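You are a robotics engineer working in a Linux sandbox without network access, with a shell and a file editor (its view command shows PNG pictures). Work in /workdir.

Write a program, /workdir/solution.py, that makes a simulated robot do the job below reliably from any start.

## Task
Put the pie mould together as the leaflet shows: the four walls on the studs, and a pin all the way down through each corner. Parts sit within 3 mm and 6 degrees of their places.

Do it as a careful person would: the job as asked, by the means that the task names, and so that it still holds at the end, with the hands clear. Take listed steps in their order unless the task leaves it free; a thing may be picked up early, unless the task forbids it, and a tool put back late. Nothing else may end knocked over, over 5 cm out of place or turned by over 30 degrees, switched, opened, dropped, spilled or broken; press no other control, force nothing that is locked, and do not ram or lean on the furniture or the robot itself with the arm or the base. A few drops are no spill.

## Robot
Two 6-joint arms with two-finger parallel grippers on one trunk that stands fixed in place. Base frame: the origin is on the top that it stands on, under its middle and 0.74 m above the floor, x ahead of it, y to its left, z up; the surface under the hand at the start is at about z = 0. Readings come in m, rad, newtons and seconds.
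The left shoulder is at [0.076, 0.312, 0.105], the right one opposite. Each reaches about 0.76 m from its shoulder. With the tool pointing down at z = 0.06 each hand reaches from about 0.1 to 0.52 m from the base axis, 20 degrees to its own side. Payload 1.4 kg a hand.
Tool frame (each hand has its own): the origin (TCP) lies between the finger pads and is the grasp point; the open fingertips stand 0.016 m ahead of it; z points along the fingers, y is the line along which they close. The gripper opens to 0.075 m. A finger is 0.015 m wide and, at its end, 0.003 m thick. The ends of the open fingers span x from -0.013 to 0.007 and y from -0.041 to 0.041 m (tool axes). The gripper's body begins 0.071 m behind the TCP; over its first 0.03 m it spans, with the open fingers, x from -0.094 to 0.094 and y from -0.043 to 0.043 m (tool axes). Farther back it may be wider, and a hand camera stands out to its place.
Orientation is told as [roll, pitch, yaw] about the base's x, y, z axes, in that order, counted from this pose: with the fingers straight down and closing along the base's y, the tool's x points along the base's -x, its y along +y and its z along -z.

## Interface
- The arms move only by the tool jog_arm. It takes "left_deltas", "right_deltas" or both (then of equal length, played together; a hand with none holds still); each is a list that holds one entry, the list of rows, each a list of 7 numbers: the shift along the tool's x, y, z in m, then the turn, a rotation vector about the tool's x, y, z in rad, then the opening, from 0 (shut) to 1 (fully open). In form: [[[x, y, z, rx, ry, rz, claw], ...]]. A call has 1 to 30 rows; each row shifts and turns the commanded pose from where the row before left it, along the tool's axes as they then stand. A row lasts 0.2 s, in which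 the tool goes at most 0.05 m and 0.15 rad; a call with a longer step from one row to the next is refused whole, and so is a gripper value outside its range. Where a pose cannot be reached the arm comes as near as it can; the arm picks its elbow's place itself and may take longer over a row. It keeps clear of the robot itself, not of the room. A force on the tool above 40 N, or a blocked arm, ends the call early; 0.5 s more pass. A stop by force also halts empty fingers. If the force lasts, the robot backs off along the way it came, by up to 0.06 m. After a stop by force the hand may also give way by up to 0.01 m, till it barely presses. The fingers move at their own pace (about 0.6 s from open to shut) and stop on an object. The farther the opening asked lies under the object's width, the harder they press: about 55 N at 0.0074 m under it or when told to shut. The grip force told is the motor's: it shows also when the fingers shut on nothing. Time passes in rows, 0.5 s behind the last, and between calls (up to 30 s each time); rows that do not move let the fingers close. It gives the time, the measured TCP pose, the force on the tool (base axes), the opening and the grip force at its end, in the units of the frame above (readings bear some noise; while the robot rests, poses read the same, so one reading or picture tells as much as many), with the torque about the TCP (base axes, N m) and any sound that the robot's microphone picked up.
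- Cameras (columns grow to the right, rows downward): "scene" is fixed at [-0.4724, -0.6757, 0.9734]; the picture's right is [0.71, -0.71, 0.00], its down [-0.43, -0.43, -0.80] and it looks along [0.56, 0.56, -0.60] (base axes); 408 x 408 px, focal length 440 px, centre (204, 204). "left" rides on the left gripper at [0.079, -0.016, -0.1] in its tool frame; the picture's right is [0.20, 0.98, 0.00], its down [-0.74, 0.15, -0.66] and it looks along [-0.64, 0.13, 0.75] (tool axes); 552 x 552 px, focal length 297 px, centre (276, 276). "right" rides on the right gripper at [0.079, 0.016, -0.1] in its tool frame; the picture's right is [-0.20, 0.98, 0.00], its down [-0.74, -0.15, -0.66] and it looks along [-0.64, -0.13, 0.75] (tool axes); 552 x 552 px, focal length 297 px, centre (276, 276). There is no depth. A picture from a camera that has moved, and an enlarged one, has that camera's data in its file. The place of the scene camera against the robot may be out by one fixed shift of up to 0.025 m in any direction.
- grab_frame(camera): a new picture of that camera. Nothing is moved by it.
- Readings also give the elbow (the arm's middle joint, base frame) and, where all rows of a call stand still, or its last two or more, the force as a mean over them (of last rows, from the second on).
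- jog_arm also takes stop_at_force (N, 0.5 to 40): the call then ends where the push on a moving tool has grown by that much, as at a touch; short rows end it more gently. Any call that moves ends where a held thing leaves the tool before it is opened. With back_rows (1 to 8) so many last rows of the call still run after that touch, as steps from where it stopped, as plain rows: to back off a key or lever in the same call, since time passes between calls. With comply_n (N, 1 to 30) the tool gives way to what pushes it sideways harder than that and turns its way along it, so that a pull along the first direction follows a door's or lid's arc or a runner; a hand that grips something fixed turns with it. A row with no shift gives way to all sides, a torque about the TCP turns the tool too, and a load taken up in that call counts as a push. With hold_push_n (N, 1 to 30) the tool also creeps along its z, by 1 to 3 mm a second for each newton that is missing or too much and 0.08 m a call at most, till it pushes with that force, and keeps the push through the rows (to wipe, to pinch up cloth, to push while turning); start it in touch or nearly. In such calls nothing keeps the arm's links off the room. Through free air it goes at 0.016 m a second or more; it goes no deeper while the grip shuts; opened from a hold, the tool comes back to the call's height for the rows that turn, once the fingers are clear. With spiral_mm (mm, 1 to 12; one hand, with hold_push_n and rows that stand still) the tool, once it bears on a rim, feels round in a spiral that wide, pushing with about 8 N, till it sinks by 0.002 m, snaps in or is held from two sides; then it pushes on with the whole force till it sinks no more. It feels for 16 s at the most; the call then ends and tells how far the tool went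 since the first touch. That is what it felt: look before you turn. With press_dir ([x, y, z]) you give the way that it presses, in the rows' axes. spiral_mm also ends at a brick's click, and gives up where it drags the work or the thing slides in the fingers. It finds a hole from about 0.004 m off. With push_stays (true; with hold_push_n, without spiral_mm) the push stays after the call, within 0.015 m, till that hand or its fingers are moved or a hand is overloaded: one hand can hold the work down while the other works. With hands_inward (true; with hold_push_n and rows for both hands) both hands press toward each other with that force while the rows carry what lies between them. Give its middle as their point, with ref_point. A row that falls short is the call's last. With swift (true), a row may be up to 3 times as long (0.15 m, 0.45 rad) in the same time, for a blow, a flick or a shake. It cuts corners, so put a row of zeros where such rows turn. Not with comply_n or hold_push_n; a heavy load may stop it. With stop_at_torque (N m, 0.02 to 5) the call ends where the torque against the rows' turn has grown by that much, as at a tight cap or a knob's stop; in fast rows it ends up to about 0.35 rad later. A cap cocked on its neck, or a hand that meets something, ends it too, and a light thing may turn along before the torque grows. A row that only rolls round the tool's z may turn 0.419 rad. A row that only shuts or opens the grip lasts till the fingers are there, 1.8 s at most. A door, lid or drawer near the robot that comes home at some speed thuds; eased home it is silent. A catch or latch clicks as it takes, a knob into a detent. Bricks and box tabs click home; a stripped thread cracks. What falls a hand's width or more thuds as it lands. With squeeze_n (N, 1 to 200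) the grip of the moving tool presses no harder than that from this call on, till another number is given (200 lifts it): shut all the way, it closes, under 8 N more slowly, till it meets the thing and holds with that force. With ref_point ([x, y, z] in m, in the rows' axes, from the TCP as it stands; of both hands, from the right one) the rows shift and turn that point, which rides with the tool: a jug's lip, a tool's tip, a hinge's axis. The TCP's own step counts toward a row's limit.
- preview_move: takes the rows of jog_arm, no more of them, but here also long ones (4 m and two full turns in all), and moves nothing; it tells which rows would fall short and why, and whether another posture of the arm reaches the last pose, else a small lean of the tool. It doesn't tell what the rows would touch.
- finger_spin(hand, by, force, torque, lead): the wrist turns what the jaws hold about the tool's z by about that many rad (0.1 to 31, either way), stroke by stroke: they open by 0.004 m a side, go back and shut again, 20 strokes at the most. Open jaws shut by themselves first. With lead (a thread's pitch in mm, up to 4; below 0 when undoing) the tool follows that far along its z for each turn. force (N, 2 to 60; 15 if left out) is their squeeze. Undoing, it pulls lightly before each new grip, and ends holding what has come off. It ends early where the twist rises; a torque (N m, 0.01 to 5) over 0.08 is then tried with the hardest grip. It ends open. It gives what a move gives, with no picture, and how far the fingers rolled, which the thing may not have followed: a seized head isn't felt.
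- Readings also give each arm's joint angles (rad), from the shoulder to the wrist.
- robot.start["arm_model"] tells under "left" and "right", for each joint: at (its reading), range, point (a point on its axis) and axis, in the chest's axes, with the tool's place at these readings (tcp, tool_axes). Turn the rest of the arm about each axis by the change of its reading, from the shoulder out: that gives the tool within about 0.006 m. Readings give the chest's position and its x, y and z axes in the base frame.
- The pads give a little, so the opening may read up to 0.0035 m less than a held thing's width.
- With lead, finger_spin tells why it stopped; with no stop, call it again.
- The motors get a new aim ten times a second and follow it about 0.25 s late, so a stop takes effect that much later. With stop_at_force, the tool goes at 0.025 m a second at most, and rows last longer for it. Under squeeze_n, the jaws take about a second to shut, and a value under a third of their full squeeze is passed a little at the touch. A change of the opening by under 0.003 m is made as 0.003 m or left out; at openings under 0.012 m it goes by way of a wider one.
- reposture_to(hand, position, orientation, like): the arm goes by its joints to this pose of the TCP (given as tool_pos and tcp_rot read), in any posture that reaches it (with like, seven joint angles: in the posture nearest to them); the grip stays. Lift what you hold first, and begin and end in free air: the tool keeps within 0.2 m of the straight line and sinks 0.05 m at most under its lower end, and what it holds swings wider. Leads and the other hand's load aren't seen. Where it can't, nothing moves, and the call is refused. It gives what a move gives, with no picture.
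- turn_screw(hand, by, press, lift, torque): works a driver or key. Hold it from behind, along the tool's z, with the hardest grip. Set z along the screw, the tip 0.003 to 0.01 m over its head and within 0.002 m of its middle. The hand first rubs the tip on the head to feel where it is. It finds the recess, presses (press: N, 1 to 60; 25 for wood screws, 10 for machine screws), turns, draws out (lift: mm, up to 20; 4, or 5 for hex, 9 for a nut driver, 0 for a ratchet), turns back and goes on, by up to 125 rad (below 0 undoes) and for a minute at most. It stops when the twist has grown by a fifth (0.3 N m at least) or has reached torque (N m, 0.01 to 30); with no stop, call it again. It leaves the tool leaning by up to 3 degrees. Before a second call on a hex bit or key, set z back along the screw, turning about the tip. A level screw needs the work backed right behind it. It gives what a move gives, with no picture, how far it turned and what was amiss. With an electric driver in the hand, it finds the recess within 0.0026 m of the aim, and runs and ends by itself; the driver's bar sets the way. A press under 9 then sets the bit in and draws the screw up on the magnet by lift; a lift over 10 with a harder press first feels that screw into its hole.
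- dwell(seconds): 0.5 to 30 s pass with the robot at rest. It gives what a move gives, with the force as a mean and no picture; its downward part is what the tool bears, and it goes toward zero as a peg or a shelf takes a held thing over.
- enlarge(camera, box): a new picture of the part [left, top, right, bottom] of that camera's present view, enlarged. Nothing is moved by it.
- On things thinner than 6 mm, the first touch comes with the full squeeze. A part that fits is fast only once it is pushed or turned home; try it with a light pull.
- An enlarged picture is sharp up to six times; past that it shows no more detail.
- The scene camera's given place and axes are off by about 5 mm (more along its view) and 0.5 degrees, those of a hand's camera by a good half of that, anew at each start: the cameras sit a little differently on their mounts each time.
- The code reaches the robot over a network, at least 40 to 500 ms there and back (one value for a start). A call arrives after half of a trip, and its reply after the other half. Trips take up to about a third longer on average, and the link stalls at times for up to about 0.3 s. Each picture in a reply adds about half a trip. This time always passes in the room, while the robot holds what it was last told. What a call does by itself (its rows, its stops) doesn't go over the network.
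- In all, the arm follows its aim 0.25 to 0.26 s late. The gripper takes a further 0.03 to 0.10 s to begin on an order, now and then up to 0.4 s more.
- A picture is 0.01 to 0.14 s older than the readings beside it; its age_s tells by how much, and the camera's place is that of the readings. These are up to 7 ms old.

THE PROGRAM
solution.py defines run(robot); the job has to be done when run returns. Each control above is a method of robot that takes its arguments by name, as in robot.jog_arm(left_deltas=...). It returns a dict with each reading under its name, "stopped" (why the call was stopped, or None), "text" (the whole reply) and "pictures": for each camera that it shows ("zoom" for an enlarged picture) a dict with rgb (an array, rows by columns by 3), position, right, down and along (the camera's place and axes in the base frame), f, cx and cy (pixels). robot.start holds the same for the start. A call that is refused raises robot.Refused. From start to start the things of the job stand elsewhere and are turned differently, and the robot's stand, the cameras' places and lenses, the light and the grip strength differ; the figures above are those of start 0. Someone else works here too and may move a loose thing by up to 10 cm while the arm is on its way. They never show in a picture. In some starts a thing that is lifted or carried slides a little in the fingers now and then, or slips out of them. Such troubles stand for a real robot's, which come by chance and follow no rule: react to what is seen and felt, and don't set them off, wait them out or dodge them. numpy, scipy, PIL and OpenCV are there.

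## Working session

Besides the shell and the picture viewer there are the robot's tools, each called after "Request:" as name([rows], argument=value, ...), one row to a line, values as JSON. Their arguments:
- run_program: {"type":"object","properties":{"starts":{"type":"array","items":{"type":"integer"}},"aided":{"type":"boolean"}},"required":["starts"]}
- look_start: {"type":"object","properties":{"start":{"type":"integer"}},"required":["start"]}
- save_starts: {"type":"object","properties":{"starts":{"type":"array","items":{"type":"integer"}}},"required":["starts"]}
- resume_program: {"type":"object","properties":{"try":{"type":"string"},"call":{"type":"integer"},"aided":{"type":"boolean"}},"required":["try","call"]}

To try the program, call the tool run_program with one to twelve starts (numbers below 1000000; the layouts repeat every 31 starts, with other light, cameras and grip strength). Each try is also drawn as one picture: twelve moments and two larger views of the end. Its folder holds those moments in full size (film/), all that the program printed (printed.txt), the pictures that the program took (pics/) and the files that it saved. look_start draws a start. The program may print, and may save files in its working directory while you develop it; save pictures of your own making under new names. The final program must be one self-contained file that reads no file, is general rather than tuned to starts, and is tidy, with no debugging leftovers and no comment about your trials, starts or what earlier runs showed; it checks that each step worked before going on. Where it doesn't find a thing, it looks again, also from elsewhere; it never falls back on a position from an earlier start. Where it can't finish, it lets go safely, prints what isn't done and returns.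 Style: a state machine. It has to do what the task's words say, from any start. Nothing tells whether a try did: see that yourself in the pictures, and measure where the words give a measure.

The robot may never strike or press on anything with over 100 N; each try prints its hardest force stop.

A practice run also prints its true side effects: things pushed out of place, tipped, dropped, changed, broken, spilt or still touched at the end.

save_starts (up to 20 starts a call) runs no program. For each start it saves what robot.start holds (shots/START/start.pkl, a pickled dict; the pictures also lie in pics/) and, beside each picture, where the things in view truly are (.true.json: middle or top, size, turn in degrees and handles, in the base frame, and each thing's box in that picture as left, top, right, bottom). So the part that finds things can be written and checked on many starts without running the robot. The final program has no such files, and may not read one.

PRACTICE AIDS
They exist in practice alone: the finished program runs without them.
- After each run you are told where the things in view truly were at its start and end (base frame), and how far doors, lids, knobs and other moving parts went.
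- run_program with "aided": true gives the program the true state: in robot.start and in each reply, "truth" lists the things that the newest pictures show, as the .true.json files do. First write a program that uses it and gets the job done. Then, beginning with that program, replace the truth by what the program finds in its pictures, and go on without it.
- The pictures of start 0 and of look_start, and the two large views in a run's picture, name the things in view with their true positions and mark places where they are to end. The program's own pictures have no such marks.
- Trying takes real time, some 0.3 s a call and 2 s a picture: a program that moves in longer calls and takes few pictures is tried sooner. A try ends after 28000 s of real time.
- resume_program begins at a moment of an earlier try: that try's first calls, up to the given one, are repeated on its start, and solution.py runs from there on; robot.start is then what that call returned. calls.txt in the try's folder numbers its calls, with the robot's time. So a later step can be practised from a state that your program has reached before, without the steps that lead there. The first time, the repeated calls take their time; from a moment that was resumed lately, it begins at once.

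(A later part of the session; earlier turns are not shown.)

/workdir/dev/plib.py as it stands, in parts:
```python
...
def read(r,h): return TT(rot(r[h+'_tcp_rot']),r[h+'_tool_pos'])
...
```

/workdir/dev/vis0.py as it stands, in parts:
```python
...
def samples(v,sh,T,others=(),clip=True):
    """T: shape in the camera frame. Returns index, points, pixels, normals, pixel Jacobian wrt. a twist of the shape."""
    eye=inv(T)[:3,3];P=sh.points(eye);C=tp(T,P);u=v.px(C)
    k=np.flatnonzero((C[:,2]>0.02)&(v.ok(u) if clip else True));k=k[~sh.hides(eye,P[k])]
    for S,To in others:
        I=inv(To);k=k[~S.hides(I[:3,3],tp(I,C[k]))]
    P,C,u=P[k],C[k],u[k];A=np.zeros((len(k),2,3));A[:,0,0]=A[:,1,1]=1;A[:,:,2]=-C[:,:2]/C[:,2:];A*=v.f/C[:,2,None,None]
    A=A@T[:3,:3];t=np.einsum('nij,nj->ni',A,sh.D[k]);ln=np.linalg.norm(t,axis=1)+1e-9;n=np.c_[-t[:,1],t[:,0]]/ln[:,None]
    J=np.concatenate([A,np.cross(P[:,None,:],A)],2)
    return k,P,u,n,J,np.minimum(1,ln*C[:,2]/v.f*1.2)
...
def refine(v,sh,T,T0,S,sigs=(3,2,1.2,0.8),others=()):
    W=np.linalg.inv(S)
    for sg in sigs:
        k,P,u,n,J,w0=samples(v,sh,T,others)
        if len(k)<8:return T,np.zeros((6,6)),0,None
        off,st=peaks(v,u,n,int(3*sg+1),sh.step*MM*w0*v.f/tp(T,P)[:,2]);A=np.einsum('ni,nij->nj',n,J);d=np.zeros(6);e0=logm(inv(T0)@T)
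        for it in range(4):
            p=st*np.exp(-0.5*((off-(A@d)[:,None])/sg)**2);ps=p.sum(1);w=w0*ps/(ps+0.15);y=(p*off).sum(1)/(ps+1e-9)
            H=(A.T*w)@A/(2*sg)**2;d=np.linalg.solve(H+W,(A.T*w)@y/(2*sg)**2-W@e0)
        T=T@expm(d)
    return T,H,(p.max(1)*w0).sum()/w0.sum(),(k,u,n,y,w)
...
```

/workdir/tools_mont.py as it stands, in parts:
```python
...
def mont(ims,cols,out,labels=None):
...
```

```bash
mkdir -p /workdir/src; cd /workdir; cat > src/a_geom.py <<'EOF'
"""Put the pie mould together: the long walls, the short walls, then a pin through each corner.

The hand cameras find the parts by matching outline models to the edges in their pictures. One
Kalman filter keeps the parts' poses together with the arms' joint errors and the cameras' mounts,
so every look also corrects the arms. A planner picks the hand, the grip and a clear way. The state
machine at the end of the file does the job and checks each step by eye. Units: m and rad, but part
drawings are in mm.
"""
from dataclasses import dataclass
from itertools import combinations, product

import cv2
import numpy as np
from scipy.spatial.transform import Rotation

MM, DEG = 1e-3, np.pi / 180
X, Y, Z = range(3)


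# ------------------------------------------------------------------ poses (4 x 4, may be stacked)

def shift(x=0.0, y=0.0, z=0.0):
    T = np.zeros(np.broadcast(x, y, z).shape + (4, 4)) + np.eye(4)
    T[..., X, 3], T[..., Y, 3], T[..., Z, 3] = x, y, z
    return T


def turn(axis, angle):
    i, j = (axis + 1) % 3, (axis + 2) % 3
    T = np.zeros(np.shape(angle) + (4, 4)) + np.eye(4)
    T[..., i, i] = T[..., j, j] = np.cos(angle)
    T[..., j, i], T[..., i, j] = np.sin(angle), -np.sin(angle)
    return T


def pose(rotation, position):
    T = shift(*position)
    T[:3, :3] = rotation.as_matrix()
    return T


def from_twist(twist):
    return pose(Rotation.from_rotvec(twist[3:]), twist[:3])


def to_twist(T):
    return np.r_[T[:3, 3], Rotation.from_matrix(T[:3, :3]).as_rotvec()]


def inv(T):
    return np.linalg.inv(T)


def norm(v):
    return np.linalg.norm(v, axis=-1)


def apply(T, points):
    return points @ np.swapaxes(T[..., :3, :3], -1, -2) + T[..., None, :3, 3]


def adjoint(T):
    R = T[:3, :3]
    return np.block([[R, np.cross(T[:3, 3], R.T).T], [np.zeros((3, 3)), R]])


def heading(T):
    return np.arctan2(T[Y, X], T[X, X])


def spread(mm, degrees):
    """Covariance of a twist from its standard deviations (one number or three each)."""
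    return np.diag(np.r_[np.ones(3) * mm * MM, np.ones(3) * degrees * DEG] ** 2)


# ------------------------------------------------------------------ the robot's build

SIDES = {'left': 1, 'right': -1}
SHOULDER = (0.06, 0.3, 0.1052)
LINKS = [(Z, (0.02, 0, 0)), (Y, (0, 0, 0.264)), (Y, (-0.06, 0, 0.245)),
         (Y, (0, 0, 0.0741)), (X, (0, 0, 0)), (Z, (0.044, 0, 0.1662))]
JOINT_LOW = np.array([-2.58, -1.535, 0.035, -1.535, -1.535, -2.059])
JOINT_HIGH = np.array([2.58, 2.059, 3.054, 1.535, 1.535, 2.059])
FULL_OPENING = 0.075
TOOL_DOWN = turn(Y, np.pi)

# Sections of a finger in the tool frame: z, least x, greatest x, thickness (mm).
FINGER = np.array([(16, -3, 4, 2), (11, -9, 4.5, 2.5), (0, -17, 5, 3.5), (-14, -31, 5, 6),
                   (-32, -52, 6, 13), (-41, -75, 6, 18), (-46, -94, 7, 22), (-66, -94, 7, 26)])
PALM = np.array([(-94, 8), (-48, 48), (-92, -66)])


def joint_frames(side, q):
    """The frames of the six joints and, last, of the tool."""
    frames = [shift(SHOULDER[X], SHOULDER[Y] * side, SHOULDER[Z])]
    for i, (axis, link) in enumerate(LINKS):
        frames.append(frames[-1] @ turn(axis, q[..., i]) @ shift(*link))
    return frames


def forward(side, q):
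    return joint_frames(side, q)[-1]


def inverse(side, T):
    """Joint angles for tool poses; NaN where they are out of reach."""
    upper, fore, wrist = (norm(np.array(LINKS[i][1])) for i in (1, 2, 3))
    crank = np.arctan2(-LINKS[2][1][X], LINKS[2][1][Z])
    w = T[..., :3, 3] - T[..., :3, :3] @ LINKS[5][1] - np.multiply(SHOULDER, (1, side, 1))
    swing = np.arctan2(w[..., Y], w[..., X])
    M = turn(Z, -swing) @ T
    pitch = np.arctan2(M[..., X, Z], M[..., Z, Z]) % (2 * np.pi)
    out = norm(w[..., :2]) - LINKS[0][1][X] - wrist * np.sin(pitch)
    up = w[..., Z] - wrist * np.cos(pitch)
    cosine = (out ** 2 + up ** 2 - upper ** 2 - fore ** 2) / (2 * upper * fore)
    bend = np.arccos(np.where(abs(cosine) < 1, cosine, np.nan))
    lean = np.arctan2(out, up) - np.arctan2(fore * np.sin(bend), upper + fore * np.cos(bend))
    return np.stack([swing, lean, bend + crank, pitch - lean - bend - crank,
                     -np.arcsin(np.clip(M[..., Y, Z], -1, 1)),
                     np.arctan2(M[..., Y, X], M[..., Y, Y])], -1)


def joint_room(q):
    """How far the nearest joint is from its limit; below 0 where there is no such posture."""
    room = np.minimum(q - JOINT_LOW, JOINT_HIGH - q)
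    room[..., 2] -= 0.45
    return np.nan_to_num(room.min(-1), nan=-1.0)


def finger_balls(opening):
    """Balls (x, y, z, radius) that fill the two fingers, in the tool frame."""
    balls = []
    for z in (15, 11, 6, 0, -7, -14, -22, -31, -40, -52):
        low, high, thick = (np.interp(-z, -FINGER[:, 0], FINGER[:, i]) for i in (1, 2, 3))
        count = max(2, int((high - low) / (thick + 7)) + 1)
        for x, side in product(np.linspace(low + thick / 2, high - thick / 2, count), (-1, 1)):
            balls.append((x, side * (opening / MM + thick) / 2, z, thick / 2))
    return np.array(balls) * MM


def body_balls(side):
    """Balls that fill the gripper's body and the camera on its stalk, in the tool frame."""
    palm = [(x, y, -79, 15) for x in (-81, -56, -31, -6) for y in (-35, -12, 12, 35)]
    motor = [(-44, 0, z, 33) for z in (-110, -138, -166)] + [(-83, 0, -105, 18)]
    camera = [(x, -0.2 * side * x, -112, 7) for x in (5, 25, 45, 62)] + [(86, -18 * side, -108, 20)]
    return np.array(palm + motor + camera) * MM


def hand_balls(side, opening):
    return np.vstack([finger_balls(opening), body_balls(side)])


def hand_pieces(opening):
    """Corner points of convex pieces that make up the fingers and the palm."""
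    pieces = [np.array(list(product(*PALM))) * MM]
    for side, pair in product((-1, 1), zip(FINGER, FINGER[1:])):
        pieces.append(MM * np.array([(x, side * (opening / MM / 2 + y), z) for z, low, high, thick
                                     in pair for x in (low, high) for y in (0, thick)]))
    return pieces


def carry(T, balls):
    """Balls moved by one or more poses."""
    centres = apply(T, balls[:, :3])
    return np.concatenate([centres, np.broadcast_to(balls[:, 3:], centres.shape[:-1] + (1,))], -1)


UPPER_ARM = np.array([(0, 0, z, 46) for z in range(0, 265, 44)]) * MM
FOREARM = np.array([(-60, 0, z, 36) for z in range(0, 246, 35)]) * MM
WRIST = np.array([(0, y, 0, 38) for y in (-22, 22)] + [(x, 0, 74, 38) for x in (45, 75)]) * MM


def arm_balls(side, q, hand):
    """Balls that fill the whole arm in postures q, given those of its hand in the tool frame."""
    frames = joint_frames(side, q)
    links = [carry(frames[i] @ turn(Y, q[..., i]), balls)
             for i, balls in ((1, UPPER_ARM), (2, FOREARM), (3, WRIST))]
    return np.concatenate(links + [carry(frames[-1], hand)], -2)
EOF
cat > src/b_shapes.py <<'EOF'


# ------------------------------------------------------------------ drawings of the things

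class Shape:
    """Solids (for hiding and collisions) and points along the edges that a camera may see."""

    def __init__(self, step):
        self.step = step * MM
        self.boxes, self.rods, self._edges = [], [], []

    def edge(self, points, directions, radius=0.0):
        """With a radius, the points lie on a rod's axis and stand for one side of its outline."""
        self._edges.append(np.c_[points * MM, np.broadcast_to(directions, points.shape),
                                 np.full((len(points), 2), (radius * MM, len(self._edges)))])

    def line(self, a, b, radius=0.0):
        a, b = np.array(a, float), np.array(b, float)
        count = max(1, int(norm(b - a) * MM / self.step + 0.37))
        self.edge(a + np.outer((np.arange(count) + 0.5) / count, b - a), (b - a) / norm(b - a), radius)

    def circle(self, centre, axis, size, count=14, radius=0.0):
        rim = turn(axis, np.arange(count) * 2 * np.pi / count + 0.1)[:, :3]
        self.edge(centre + size * rim[..., (axis + 1) % 3], rim[..., (axis + 2) % 3], radius)

    def box(self, *spans, edges=True):
        spans = np.sort(np.array(spans, float))
        self.boxes.append(spans.T * MM)
        for a, b in combinations(np.array(list(product(*spans))), 2):
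            if edges and (a != b).sum() == 1 and norm(b - a) > 3.3:
                self.line(a, b)

    def rod(self, centre, axis, span, radius, ends=(0, 1), count=14):
        tips = np.array([centre, centre], float)
        tips[:, axis] = span
        self.rods.append((axis, tips * MM, radius * MM))
        self.line(*tips, radius)
        self.line(*tips, -radius)
        for end in ends:
            self.circle(tips[end], axis, radius, count)

    def finish(self):
        """Drop the edges that lie inside or flush with a solid, and derive the collision data."""
        rows = np.vstack(self._edges)
        points, along = rows[:, :3], rows[:, 3:6]
        across = np.roll(along, 1, 1), np.roll(along, 2, 1)
        filled = sum(self.holds(points + 2e-4 * (i * across[0] + j * across[1])).astype(int)
                     for i, j in product((-1, 1), repeat=2))
        rows = rows[(rows[:, 6] != 0) | (abs(along).max(1) < 1 - 1e-9) | (filled % 2 == 1)]
        self.points, self.along, self.radius = rows[:, :3], rows[:, 3:6], rows[:, 6]
        self.group = rows[:, 7].astype(int)
        self.bounds = np.array(self.boxes + [tips + np.outer((-r, r), np.arange(3) != axis)
                                             for axis, tips, r in self.rods])
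        self.extent = np.array([self.bounds[:, 0].min(0), self.bounds[:, 1].max(0)])
        self.corners = np.array(list(product(*self.extent.T)))
        self.balls = np.c_[self.points, abs(self.radius)][::2]
        return self

    def holds(self, points):
        inside = np.zeros(len(points), bool)
        for low, high in self.boxes:
            inside |= ((points > low) & (points < high)).all(1)
        for axis, (low, high), radius in self.rods:
            inside |= ((points[:, axis] > low[axis]) & (points[:, axis] < high[axis])
                       & (norm(np.delete(points - low, axis, 1)) < radius))
        return inside

    def outline(self, eye):
        sideways = np.cross(self.along, eye - self.points)
        return self.points + sideways * (self.radius / (norm(sideways) + 1e-12))[:, None]

    def hides(self, eye, points, skin=1.2e-4):
        """Which of the points the solids hide from the eye."""
        ray = np.where(abs(points - eye) < 1e-9, 1e-9, points - eye)
        hidden = np.zeros(len(points), bool)
        for low, high in self.boxes:
            a, b = (low + skin - eye) / ray, (high - skin - eye) / ray
            enter, leave = np.minimum(a, b).max(1), np.maximum(a, b).min(1)
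            hidden |= (enter < leave) & (enter < 1) & (leave > 0)
        for axis, (low, high), radius in self.rods:
            flat, off = np.delete(ray, axis, 1), np.delete(eye - low, axis)
            square, mixed = (flat ** 2).sum(1), flat @ off
            root = np.sqrt(np.maximum(mixed ** 2 - square * (off @ off - (radius - skin) ** 2), 0))
            a, b = (np.array([[low[axis] + skin], [high[axis] - skin]]) - eye[axis]) / ray[:, axis]
            enter = np.maximum((-mixed - root) / square, np.minimum(a, b))
            leave = np.minimum((-mixed + root) / square, np.maximum(a, b))
            hidden |= (enter < leave) & (enter < 1) & (leave > 0)
        return hidden

    def distance(self, points, solids=slice(None)):
        bounds = self.bounds[solids]
        beyond = np.maximum(bounds[:, 0] - points[:, None], points[:, None] - bounds[:, 1])
        return (norm(np.maximum(beyond, 0)) + np.minimum(beyond.max(-1), 0)).min(1)


QUADRANTS = list(product((-1, 1), repeat=2))
PLATE_TOP, STUD_TOP, BOARD_TOP, POST_TOP = 6.5, 17.0, 12.0, 42.0
WALL_TOP, FLANGE_WIDTH, HOLE_OUT, KNUCKLE_OUT = 62.3, 17.6, 9.7, 6.1
CORNER = (98.5, 43.0)
PIN_TIP, PIN_COLLAR = -67.0, -15.0


def floor_shape():
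    shape = Shape(5)
    shape.box((-117, 117), (-59.8, 59.8), (0, PLATE_TOP))
    shape.box((-89.8, 89.8), (-33.9, 33.9), (PLATE_TOP, 9.5))
    for (i, j), (x, y) in product(QUADRANTS, ((60.3, 46.5), (102.2, 16.1))):
        shape.rod((i * x, j * y, 0), Z, (PLATE_TOP, STUD_TOP - 2.5), 2.7, ends=())
        shape.circle((i * x, j * y, STUD_TOP), Z, 2.0, 8)
    return shape.finish()


def wall_shape(length, flange, hole, knuckle, knuckle_span, step):
    """x runs along the wall, y outward to the flange, z up from its foot; lengths are halves."""
    shape = Shape(step)
    shape.box((-length, length), (-1, 1), (0, WALL_TOP - 1.6))
    shape.box((-flange, flange), (0, FLANGE_WIDTH), (0, 3))
    shape.rod((0, 0.8, WALL_TOP - 1.6), X, (1 - length, length - 1), 1.65, ends=())
    for i in (-1, 1):
        for z in (0, 3):
            shape.circle((i * hole, HOLE_OUT, z), Z, 3.85)
        shape.rod((i * knuckle, KNUCKLE_OUT, 0), Z, knuckle_span, 6, count=18)
        shape.circle((i * knuckle, KNUCKLE_OUT, knuckle_span[1]), Z, 4.3)
        shape.box((i * (knuckle - 11.6), i * (knuckle - 4)), (-1, 3.4), knuckle_span)
    return shape.finish()


def pin_shape():
    """The origin is the ring's middle, z points up the pin and y through the ring."""
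    shape = Shape(3)
    shape.rod((0, 0, 0), Z, (PIN_TIP + 3, PIN_COLLAR), 2, ends=())
    shape.rod((0, 0, 0), Z, (PIN_COLLAR, PIN_COLLAR + 3), 5)
    for radius in (-2, 2):
        shape.circle((0, 0, 0), Y, 10, 24, radius)
    for i in (-1, 1):
        shape.box((i * 8.5, i * 11.5), (-1.5, 1.5), (-4, 4), edges=False)
        shape.box((-4, 4), (-1.5, 1.5), (i * 8.5, i * 11.5), edges=False)
    return shape.finish()


FLOOR, PIN = floor_shape(), pin_shape()
LONG_WALL = wall_shape(89.2, 79, 60.3, CORNER[X], (0, 29.6), 4)
SHORT_WALL = wall_shape(34.7, 26.3, 16.1, CORNER[Y], (31, WALL_TOP), 3)
EOF
cat > src/c_vision.py <<'EOF'


# ------------------------------------------------------------------ matching outlines to edges

BEARINGS = 12


class Lens:
    """A camera's projection, and the pixels that the robot itself doesn't cover."""

    def __init__(self, f, centre, size):
        self.f, self.centre, self.size = f, np.array(centre) - 0.5, size
        self.free = np.ones((size, size), np.uint8)

    def pixels(self, points):
        return points[..., :2] / np.maximum(points[..., 2:], 1e-4) * self.f + self.centre

    def shows(self, pixels):
        cell = np.clip(np.round(pixels), 0, self.size - 1).astype(int)
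        inside = ((pixels > 2) & (pixels < self.size - 3)).all(-1)
        return inside & (self.free[cell[..., 1], cell[..., 0]] > 0)

    def cover(self, pieces, balls):
        """Mask convex pieces and balls, given in the camera's frame."""
        for piece in pieces:
            if piece[:, Z].min() > 0.01:
                hull = cv2.convexHull(np.round(self.pixels(piece)).astype(np.int32))
                cv2.fillConvexPoly(self.free, hull, 0)
                cv2.polylines(self.free, [hull], True, 0, int(0.016 * self.f) + 1)
        for ball in balls[balls[:, Z] > balls[:, 3]]:
            cv2.circle(self.free, self.pixels(ball[:3]).astype(int).tolist(),
                       int(ball[3] / ball[Z] * self.f), 0, -1)


class View(Lens):
    """A picture, with the edge maps that are made from it."""

    def __init__(self, picture):
        self.rgb = np.asarray(picture['rgb'], np.uint8)
        super().__init__(picture['f'], (picture['cx'], picture['cy']), len(self.rgb))
        lab = cv2.cvtColor(self.rgb.astype(np.float32) / 255, cv2.COLOR_RGB2Lab)
        self.lab = cv2.GaussianBlur(lab * np.float32([1, 1.3, 1.3]), (0, 0), 0.7)
        self._maps = {}

    def edge_maps(self, reach):
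        if reach not in self._maps:
            self._maps = {reach: bearing_maps(self.lab, self.free, reach)}
        return self._maps[reach]


def bearing_maps(lab, free, reach):
    """For each bearing of an edge's normal: how clearly such an edge passes within reach."""
    gx, gy = cv2.Sobel(lab, cv2.CV_32F, 1, 0) / 8, cv2.Sobel(lab, cv2.CV_32F, 0, 1) / 8
    cos2, sin2 = (gx * gx - gy * gy).sum(2), 2 * (gx * gy).sum(2)
    power = np.hypot(cos2, sin2) + 1e-6
    strength, cos2, sin2 = power / (power + 16) * free, cos2 / power, sin2 / power
    maps = []
    for angle in np.arange(BEARINGS, dtype=np.float32) * 2 * np.pi / BEARINGS:
        edges = strength * np.exp(3 * (cos2 * np.cos(angle) + sin2 * np.sin(angle) - 1))
        edges = cv2.dilate(edges, np.ones((2 * int(0.7 * reach) + 1,) * 2, np.uint8))
        maps.append(cv2.GaussianBlur(edges, (0, 0), 0.7 * reach))
    maps = np.array(maps)
    maps -= 0.7 * maps.mean(0)
    maps[:, [0, -1]] = maps[:, :, [0, -1]] = 0
    return maps


def bearing_of(normals):
    return np.round(np.arctan2(normals[:, Y], normals[:, X]) * BEARINGS / np.pi).astype(int) % BEARINGS


class Outline:
    """The visible edge points of a shape at pose T in a camera's frame."""

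    def __init__(self, lens, shape, T, screens=(), clip=True):
        eye = inv(T)[:3, 3]
        own = shape.outline(eye)
        seen = apply(T, own)
        keep = np.flatnonzero((seen[:, Z] > 0.02) & (lens.shows(lens.pixels(seen)) | (not clip)))
        keep = keep[~shape.hides(eye, own[keep])]
        for screen, back in screens:
            keep = keep[~screen.hides(back[:3, 3], apply(back, seen[keep]))]
        own, seen = own[keep], seen[keep]
        self.group, self.pixels, self.scale = shape.group[keep], lens.pixels(seen), lens.f / seen[:, Z]
        slope = np.concatenate([np.tile(np.eye(2), (len(keep), 1, 1)),
                                -seen[:, :2, None] / seen[:, None, 2:]], 2) @ T[:3, :3]
        tangent = np.einsum('nij,nj->ni', slope, shape.along[keep])
        length = norm(tangent) + 1e-9
        self.normals = np.c_[-tangent[:, 1], tangent[:, 0]] / length[:, None]
        self.weight = np.minimum(1, 1.2 * length)
        self.spacing = shape.step * self.weight * self.scale
        slope = slope * self.scale[:, None, None]
        self.motion = np.concatenate([slope, np.cross(own[:, None], slope)], 2)
        self.pull = np.einsum('ni,nij->nj', self.normals, self.motion)

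    def trust(self, found, blur=0.0):
        """Weights of the points' offsets; points on one edge share much of their error."""
        found = found * self.weight
        crowd = np.bincount(self.group, found)[self.group]
        return found / (1 + crowd / 10) / (0.6 + blur ** 2 + (0.4 * MM * self.scale) ** 2)

    def peaks(self, view, reach):
        """Offsets and strengths of the edges that cross each point's normal."""
        steps = np.arange(-reach - 0.5, reach + 0.75, 0.5)
        tangents = self.normals[:, ::-1] * (1, -1)
        profile = 0
        for aside in (-1, 0, 1):
            at = (self.pixels + aside * tangents)[:, None] + steps[:, None] * self.normals[:, None]
            profile = profile + cv2.remap(view.lab, at.astype(np.float32), None, cv2.INTER_LINEAR,
                                          borderMode=cv2.BORDER_REPLICATE)
        slope = norm(profile[:, 2:] - profile[:, :-2]) / 3
        before, here, after = slope[:, :-2], slope[:, 1:-1], slope[:, 2:]
        top = (here > before) & (here >= after)
        offsets = steps[2:-2] + top * 0.25 * (before - after) / np.minimum(before - 2 * here + after, -1e-6)
        # An edge in the picture belongs to the nearest of the model's parallel edges.
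        across = self.normals @ self.pixels.T - (self.normals * self.pixels).sum(1)[:, None]
        along = abs(tangents @ self.pixels.T - (tangents * self.pixels).sum(1)[:, None])
        rival = ((abs(self.normals @ self.normals.T) > 0.97) & (along < 0.6 * self.spacing[:, None])
                 & (abs(across) > 0.3 + 0.12 * along))
        high = np.where(rival & (across > 0), across, 99).min(1)[:, None] / 2
        low = np.where(rival & (across < 0), across, -99).max(1)[:, None] / 2
        clear = np.clip(np.minimum(high, -low) / 1.5, 0.3, 1)
        return offsets, top * here ** 2 / (here ** 2 + 9) * (offsets < high) * (offsets > low), clear


@dataclass
class Fit:
    pose: np.ndarray
    information: np.ndarray
    gradient: np.ndarray
    quality: float = 0.0
    count: float = 0.0


def rough_fit(view, shape, T, cov, screens, rng):
    """Random search within the covariance for the pose whose outline lies best on edges."""
    for _ in range(2):
        outline = Outline(view, shape, T, screens, clip=False)
        if len(outline.weight) < 8:
            break
        some = slice(None, None, max(1, len(outline.weight) // 130))
        root = np.linalg.cholesky(cov + 1e-14 * np.eye(6))
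        motion = (outline.motion[some] @ root).reshape(-1, 6).astype(np.float32)
        wander = np.sqrt(np.median((motion ** 2).sum(1)))
        maps = view.edge_maps(4 if wander > 20 else 2)
        weight, bearing = outline.weight[some], bearing_of(outline.normals[some])
        tries = rng.standard_normal((int(np.clip(150 * wander, 400, 4000)), 6))
        tries[0] = 0
        for step in (0.35, 0.2, 0.1, 0.05, 0):
            at = outline.pixels[some] + (tries.astype(np.float32) @ motion.T).reshape(len(tries), -1, 2)
            at = np.clip(at + 0.5, 0, view.size - 1).astype(np.int32)
            score = maps[bearing, at[..., 1], at[..., 0]] @ weight / weight.sum()
            best = tries[np.argsort(0.003 * (tries ** 2).sum(1) - score)[:16]]
            tries = np.vstack([best, np.repeat(best, 25, 0) + step * rng.standard_normal((400, 6))])
        T, cov = T @ from_twist(root @ best[0]), cov * (5 / wander) ** 2
        if wander < 10:
            break
    return T


def fine_fit(view, shape, T, expected, cov, screens):
    """Pull the outline onto the edges near it, against the expected pose and its covariance."""
    prior = np.linalg.inv(cov + 1e-14 * np.eye(6))
    for blur in (2.5, 1.6, 1.1, 0.8):
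        outline = Outline(view, shape, T, screens)
        if len(outline.weight) < 8:
            return Fit(T, np.zeros((6, 6)), np.zeros(6))
        blur = max(blur, np.sqrt(blur) * 0.3 * MM * np.median(outline.scale))
        offsets, strength, clear = outline.peaks(view, int(3 * blur + 1))
        drawn, step = prior @ to_twist(inv(T) @ expected), np.zeros(6)
        for _ in range(4):
            match = strength * np.exp(-0.5 * ((offsets - (outline.pull @ step)[:, None]) / blur) ** 2)
            total = match.sum(1) + 1e-9
            trust = outline.trust(clear[:, 0] * total / (total + 0.15), blur - 0.8)
            information = (outline.pull.T * trust) @ outline.pull
            gradient = (outline.pull.T * trust) @ ((match * offsets).sum(1) / total)
            step = np.linalg.solve(information + prior, gradient + drawn)
        T = T @ from_twist(step)
    weight = outline.weight * clear[:, 0]
    return Fit(T, information, gradient - information @ step,
               match.max(1) @ weight / weight.sum(), weight.sum())
EOF
cat > src/d_filter.py <<'EOF'


# ------------------------------------------------------------------ what is known, and how well

JOINT_OFFSET = np.array([1.5, 1.5, 2.0, 3.0, 2.2, 3.0]) * DEG
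JOINT_WANDER = np.array([0.1, 0.15, 0.2, 0.3, 0.25, 0.3]) * DEG


class Body:
    """Something with an uncertain pose relative to its parent (None: the base frame)."""

    def __init__(self, belief, parent, T, cov, shape=None, name=''):
        self.parent, self.local, self.shape, self.name = parent, T, shape, name
        self.block = belief.add(self, cov)

    @property
    def pose(self):
        return self.local if self.parent is None else self.parent.pose @ self.local

    def motion(self, size):
        """How its pose (as a twist in the base frame) depends on the filter's states."""
        J = np.zeros((6, size)) if self.parent is None else self.parent.motion(size)
        J[:, self.block] += adjoint(self.pose)
        return J

    def correct(self, change):
        self.local = self.local @ from_twist(change[self.block])


class Arm:
    """An arm whose true joint angles are its readings, a fixed offset and a part that wanders."""

    def __init__(self, belief, name, q, mount):
        self.name, self.side, self.q, self.belief = name, SIDES[name], q, belief
        self.offset, self.wander = np.zeros(6), np.zeros(6)
        self.block = belief.add(self, np.diag(np.r_[JOINT_OFFSET, JOINT_WANDER] ** 2))
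        self.nominal_mount = mount
        self.camera = Body(belief, self, mount, spread(3, 0.5))
        self.opening, self.load = FULL_OPENING, None

    @property
    def error(self):
        return self.offset + self.wander

    @property
    def pose(self):
        return self.pose_at(self.q)

    def pose_at(self, q):
        return forward(self.side, q + self.error)

    def solve(self, T):
        """The joint readings at which the tool truly stands at T."""
        return inverse(self.side, T) - self.error

    def hand(self, opening=None):
        balls = hand_balls(self.side, self.opening if opening is None else opening)
        if self.load is None:
            return balls
        return np.vstack([balls, carry(self.load.local, self.load.shape.balls)])

    def balls(self, q=None, hand=None):
        return arm_balls(self.side, (self.q if q is None else q) + self.error,
                         self.hand() if hand is None else hand)

    def motion(self, size):
        frames = joint_frames(self.side, self.q + self.error)
        J = np.zeros((6, size))
        J[:, self.block] = np.tile(np.array([adjoint(frame)[:, 3 + axis] for frame, (axis, _)
                                             in zip(frames, LINKS)]).T, 2)
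        return J

    def correct(self, change):
        self.offset = self.offset + change[self.block][:6]
        self.wander = self.wander + change[self.block][6:]

    def moved_to(self, q):
        kept = np.exp(-norm(q - self.q) / 1.5 - 0.003)
        self.q, self.wander = q, kept * self.wander
        self.belief.fade(self.block[6:], kept, np.diag(JOINT_WANDER ** 2) * (1 - kept ** 2))


class Belief:
    """Kalman filter over the errors of all arms and bodies."""

    def __init__(self):
        self.members, self.cov = [], np.zeros((0, 0))

    def add(self, member, cov):
        block = len(self.cov) + np.arange(len(cov))
        self.members.append(member)
        self.cov = np.pad(self.cov, (0, len(cov)))
        self.fade(block, 0, cov)
        return block

    def fade(self, block, kept, cov):
        self.cov[block] *= kept
        self.cov[:, block] *= kept
        self.cov[np.ix_(block, block)] += cov

    def put(self, body, parent, T, cov):
        body.parent, body.local = parent, T
        self.fade(body.block, 0, cov)

    def loosen(self, body, cov):
        self.fade(body.block, 1, cov)

    def relate(self, a, b):
        """b's pose in a's frame, and how its twist depends on the states."""
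        size = len(self.cov)
        return inv(a.pose) @ b.pose, adjoint(inv(b.pose)) @ (b.motion(size) - a.motion(size))

    def doubt(self, a, b):
        G = self.relate(a, b)[1]
        return G @ self.cov @ G.T

    def fuse(self, a, b, fit):
        """Take in a measurement of b's pose in a's frame."""
        damping = np.linalg.inv(np.eye(6) + fit.information @ spread(0.12, 0.08))
        information, gradient = damping @ fit.information, damping @ fit.gradient
        change = np.zeros(len(self.cov))
        for _ in range(3):
            T, G = self.relate(a, b)
            gain = self.cov @ G.T @ np.linalg.inv(np.eye(6) + information @ G @ self.cov @ G.T)
            step = gain @ (gradient - information @ (to_twist(inv(fit.pose) @ T) - G @ change)) - change
            change += step
            for member in self.members:
                member.correct(step)
        self.cov -= gain @ information @ G @ self.cov
        self.cov = (self.cov + self.cov.T) / 2
EOF
cat > dev/lib.py <<'EOF'
import sys,pickle,glob,time,json
sys.path.insert(0,'/workdir');from tools_mont import mont
for _f in sorted(glob.glob('/workdir/src/[a-y]_*.py')): exec(compile(open(_f).read(),_f,'exec'))
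cv2.setNumThreads(1);np.set_printoptions(precision=4,suppress=True,linewidth=200)
def picpose(p): return pose(Rotation.from_matrix(np.c_[p['right'],p['down'],p['along']]),p['position'])
def readpose(r,h): return pose(Rotation.from_euler('xyz',r[h+'_tcp_rot']),r[h+'_tool_pos'])@TOOL_DOWN
def draw(v,items,scale=1,mask=True):
    im=v.rgb[...,::-1].copy()
    if mask: im[(v.free>0)&(cv2.erode(v.free,np.ones((3,3),np.uint8))==0)]=(255,0,255)
    im=cv2.resize(im,None,fx=scale,fy=scale,interpolation=cv2.INTER_CUBIC)
    for it in items:
        sh,T,col=it[:3];o=Outline(v,sh,T,it[3] if len(it)>3 else ())
        for a,b in zip((o.pixels+.5)*scale-.5,o.normals):
            t=np.array([b[1],-b[0]])*1.2;cv2.line(im,tuple(((a-t)*16).astype(int).tolist()),tuple(((a+t)*16).astype(int).tolist()),col,1,cv2.LINE_AA,4)
    return im
EOF
cat > dev/t1.py <<'EOF'
exec(open('/workdir/dev/lib.py').read())
M={h:[] for h in SIDES}
for s in range(31):
    S=pickle.load(open(f'shots/{s}/start.pkl','rb'))
    for h in SIDES: M[h].append(to_twist(inv(readpose(S,h))@picpose(S['pictures'][h])))
for h in SIDES: print(np.mean(M[h],0),np.std(M[h],0))
MOUNT={h:from_twist(np.mean(M[h],0)) for h in SIDES}
L=pickle.load(open(f'runs/007_start1/log.pkl','rb'));O=[l for l in L if l['tag']=='other'];ims=[]
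for l in [O[2],O[5],O[8],O[11],L[0],L[5]]:
    v=View(l['pic']);h=l['h'];C=picpose(l['pic']);v.cover([apply(inv(MOUNT[h]),p) for p in hand_pieces(l['state'][h+'_grip_width'])],np.zeros((0,4)))
    q=inverse(-1,readpose(l['state'],'right'))
    v.cover([apply(inv(C)@forward(-1,q),p) for p in hand_pieces(0)],np.zeros((0,4)));im=draw(v,[])
    for b in carry(inv(C),arm_balls(-1,q,body_balls(-1))):
        if b[2]>0.05:cv2.circle(im,v.pixels(b[:3]).astype(int).tolist(),int(b[3]/b[2]*v.f),(0,255,0),1)
    ims.append(im)
mont(ims,3,'tmp/a.png')
EOF
python dev/t1.py
```

```text
[ 0.0786 -0.0164 -0.1004 -0.5996 -0.4879  1.3036] [0.0009 0.001  0.0002 0.0015 0.0014 0.0011]
[ 0.0786  0.0162 -0.0992 -0.5151 -0.632   1.6895] [0.0006 0.0007 0.0003 0.0014 0.0013 0.0012]
```

View /workdir/tmp/a.png

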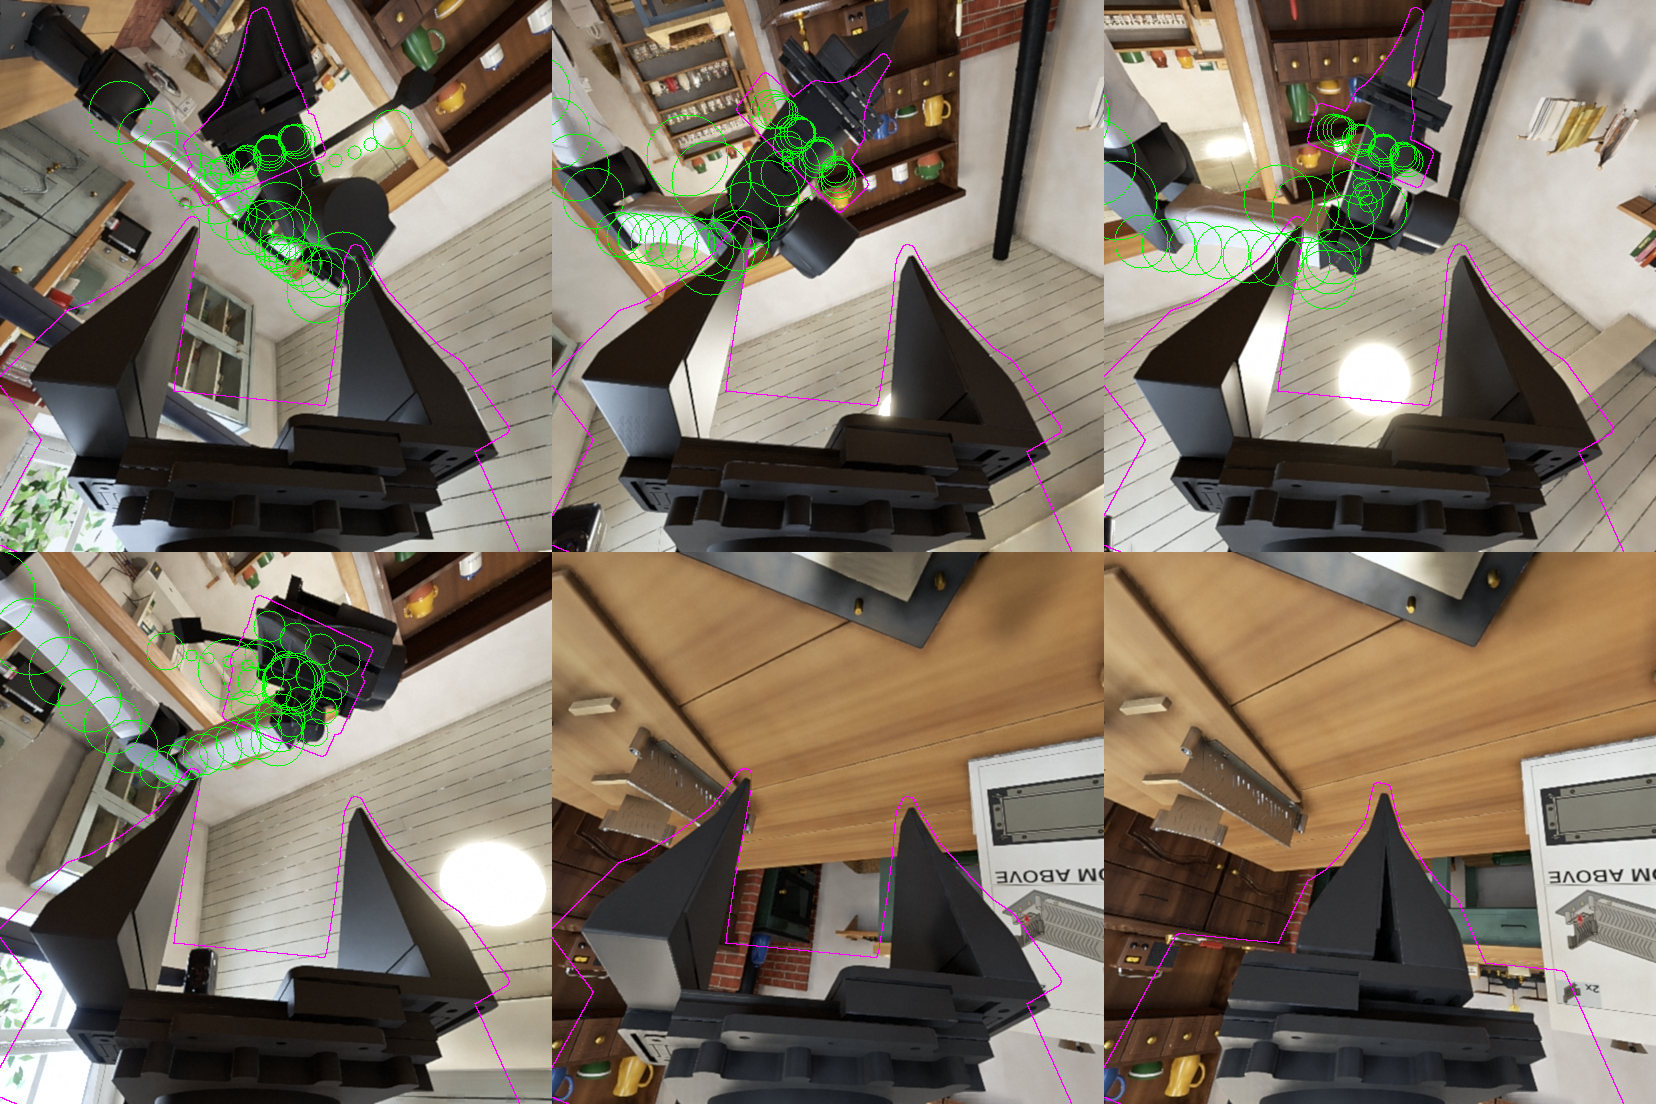

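```bash
cd /workdir; sed -i 's/for x in (45, 75)\]) \* MM/for x in (-45, -75)]) * MM/' src/a_geom.py; cat > dev/t2.py <<'EOF'
exec(open('/workdir/dev/lib.py').read())
rng=np.random.default_rng(0);out={}
for s in (0,1,3,6,9,25):
    L=pickle.load(open(f'runs/006_start{s}/log.pkl','rb'));S=pickle.load(open(f'shots/{s}/start.pkl','rb'))
    B=Belief();A={h:Arm(B,h,inverse(SIDES[h],readpose(S,h)),inv(readpose(S,h))@picpose(S['pictures'][h])) for h in SIDES}
    if s==0:
        for l in L[:12:2]: print(to_twist(inv(readpose(l['state'],l['h'])@A[l['h']].nominal_mount)@picpose(l['pic']))*1000,(inverse(SIDES[l['h']],readpose(l['state'],l['h']))-np.array(l['state'][l['h']+'_joint angles'])[[0,1,3,4,5,6]]*[-1,1,1,1,-1,-1]))
    tr={t['name']:t for l in L for t in l['truth']};t=tr['mould floor']
    F=Body(B,None,shift(*t['centre'][:2])@turn(Z,t['yaw']*DEG),spread(np.array([10,10,.3]),np.array([.05,.05,3])),FLOOR);V=[];qs=[];t0=time.time()
    for l in L:
        a=A[l['h']];a.moved_to(inverse(a.side,picpose(l['pic'])@inv(a.nominal_mount)));v=View(l['pic']);v.cover([apply(inv(a.camera.local),p) for p in hand_pieces(.075)],np.zeros((0,4)));V.append((a,a.q,v))
        T=B.relate(a.camera,F)[0];cov=B.doubt(a.camera,F)
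        if len(Outline(v,FLOOR,T).weight)<120:continue
        f=fine_fit(v,FLOOR,rough_fit(v,FLOOR,T,cov,(),rng),T,cov,());d=to_twist(inv(T)@f.pose);qs.append('%.2f/%.0f'%(f.quality,d@np.linalg.solve(cov,d)))
        if f.quality>.45:B.fuse(a.camera,F,f)
    print(s,'%.1fs'%(time.time()-t0),' '.join(qs),(F.pose[:2,3]-t['centre'][:2])*1000,heading(F.pose)/DEG-t['yaw'],np.sqrt(np.diag(B.cov)[F.block])[[0,1,5]])
    for a in A.values():print('   ',(a.offset/DEG).round(1),(to_twist(inv(a.nominal_mount)@a.camera.local)*1000).round(1))
    out[s]=(tr,[(forward(a.side,q+a.offset)@a.camera.local,v) for a,q,v in V])
pickle.dump({s:(tr,[(C,v.rgb,v.free) for C,v in W]) for s,(tr,W) in out.items()},open('tmp/t2.pkl','wb'))
ims=[]
for s,name in((1,'pale mould parts board'),(3,'pale mould parts board'),(9,'pale mould parts board'),(1,'dark mould parts board'),(3,'dark mould parts board'),(9,'dark mould parts board')):
    tr,W=out[s];t=tr[name];Tb=shift(*t['centre'][:2])@turn(Z,t['yaw']*DEG+np.pi/2);k=1.5
    x,y=np.meshgrid(np.arange(-180,180,1/k),np.arange(-180,180,1/k));P=np.stack([x,y,x*0+12],-1)*MM;st=[]
    for C,v in W:
        u=v.pixels(apply(inv(C)@Tb,P));im=cv2.remap(v.rgb[...,::-1].copy(),u.astype(np.float32),None,cv2.INTER_CUBIC).astype(float);im[~v.shows(u)]=np.nan;st.append(im)
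    im=np.nan_to_num(np.nanmedian(st,0)).astype(np.uint8)
    for g in range(-150,151,50):
        for g2 in range(-150,151,50):cv2.drawMarker(im,(int((g+180)*k),int((g2+180)*k)),(255,0,0),0,6)
    ims.append(im)
mont(ims,3,'tmp/a.png')
EOF
python dev/t2.py 2>&1 | grep -v -i warn
```

```text
[-1.1271 -0.5796 -0.2198 -0.9215  1.1335 -1.5969] [ 0.001   0.0002  0.0004 -0.0013  1.5703  0.0012]
[-0.9678 -1.9596 -1.3077  0.9346 -1.8383 -1.2649] [-0.0002  0.0002  0.0011 -0.0002  1.5707 -0.0005]
[ 1.137  -0.2568 -0.447   1.697   1.4604 -3.6192] [-0.0001 -0.001   0.002  -0.0016  1.5702  0.0017]
[-0.6557 -1.681   0.1869 -4.4198 -3.0337  0.3336] [-0.      0.0009  0.0012 -0.0002  1.5705  0.0001]
[ 1.0753 -1.0227 -1.0977  1.7066 -1.201  -3.5495] [-0.      0.      0.001  -0.0009  1.5722 -0.001 ]
[-0.8217 -1.3831 -0.1241 -0.7265  0.4888 -0.0185] [ 0.0004 -0.0012  0.0023 -0.0028  1.5715  0.0006]
0 4.5s 0.86/1 0.87/4 0.75/7 0.75/1 0.81/1 0.82/1 0.67/2 0.77/2 0.76/2 0.81/2 0.89/8 0.81/5 0.80/6 0.78/1 0.91/2 0.63/3 0.76/1 0.86/2 [ 1.2044 -4.7522] -0.8370200536434176 [0.001  0.0012 0.0035]
    [-0.6  0.3 -0.5  0.3 -0.8 -1.5] [ 0.7  0.7 -0.2 -4.1  4.4  1.9]
    [ 1.3  0.2 -0.1  1.1  3.9 -5.3] [-0.9 -2.  -3.6 -1.   6.3  2.8]
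1 4.1s 0.85/4 0.86/4 0.83/3 0.83/1 0.87/3 0.89/0 0.84/5 0.85/1 0.82/1 0.76/1 0.88/3 0.83/6 0.60/2 0.62/3 0.69/2 0.83/3 0.84/1 0.65/1 [  9.3335 -10.8438] -3.2248996654110442 [0.0012 0.001  0.0037]
    [-2.1  0.3 -0.8 -3.8  1.3 -0.9] [-0.6 -3.6 -3.9 -2.1 -0.5  0.7]
    [-2.4 -0.1  0.3  1.6  2.1 -0.6] [-0.8 -1.  -2.2  1.1 -1.9 -1.4]
3 4.2s 0.82/6 0.77/5 0.58/2 0.83/8 0.68/5 0.66/2 0.83/5 0.66/2 0.64/2 0.74/1 0.83/5 0.60/5 0.56/2 0.71/12 0.71/2 0.77/3 0.82/4 0.64/14 0.77/2 [1.2537 2.2784] 1.6258804850128774 [0.0009 0.0013 0.0031]
    [ 2.4 -0.1  1.3  1.4  1.9 -5.9] [ 0.7  0.7 -3.3  0.6  1.5 -3.3]
    [ 0.7 -0.4  0.9 -2.   0.7  0.2] [-0.1  2.6 -5.4 -4.8 -4.3 -3.6]
6 4.1s 0.79/5 0.90/2 0.92/3 0.88/1 0.76/1 0.93/2 0.90/2 0.86/1 0.82/1 0.84/2 0.75/3 0.72/2 0.83/7 0.78/3 0.77/1 0.74/1 0.74/3 [-4.6601  7.7809] 0.7703886404473388 [0.0011 0.0014 0.0043]
    [-0.2 -0.4  0.6  1.5 -2.7  4.4] [-0.5 -2.   1.4 -2.7  0.3  3.8]
    [ 1.6  0.7 -0.9 -0.1  2.9 -1.2] [ 1.7 -0.3  2.7 -3.   1.  -2.1]
9 3.9s 0.86/2 0.88/4 0.83/2 0.77/4 0.71/1 0.71/2 0.79/1 0.70/2 0.78/1 0.84/1 0.67/0 0.75/4 0.75/1 0.80/4 0.82/4 0.75/0 0.68/2 0.79/5 [-12.8036   1.4883] 0.6744570549487587 [0.0011 0.0014 0.004 ]
    [ 1.   0.2 -0.1  4.4  0.9  2.7] [ 2.3 -1.7 -4.2 -3.   0.9 -0. ]
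    [ 0.9  0.7 -1.8  4.2  2.6 -1. ] [-0.6 -4.8 -1.8  2.9 -4.8 -4.8]
25 4.3s 0.72/3 0.81/4 0.80/1 0.78/4 0.72/2 0.70/3 0.66/3 0.71/4 0.67/6 0.76/3 0.78/2 0.75/1 0.75/9 0.55/6 0.79/24 0.82/2 0.82/6 0.86/6 0.76/4 0.88/2 [ 1.9161 -5.8404] -2.1633602579135953 [0.0014 0.001  0.0035]
    [-1.6 -0.8  0.3 -1.3 -0.8  2.1] [ 1.8  0.5 -6.8 -9.3  3.8  2.7]
    [-2.  -0.5  0.8  2.3 -1.1  0.4] [ 0.6 -2.9 -6.9 -7.8 -1.1 -3.3]
```

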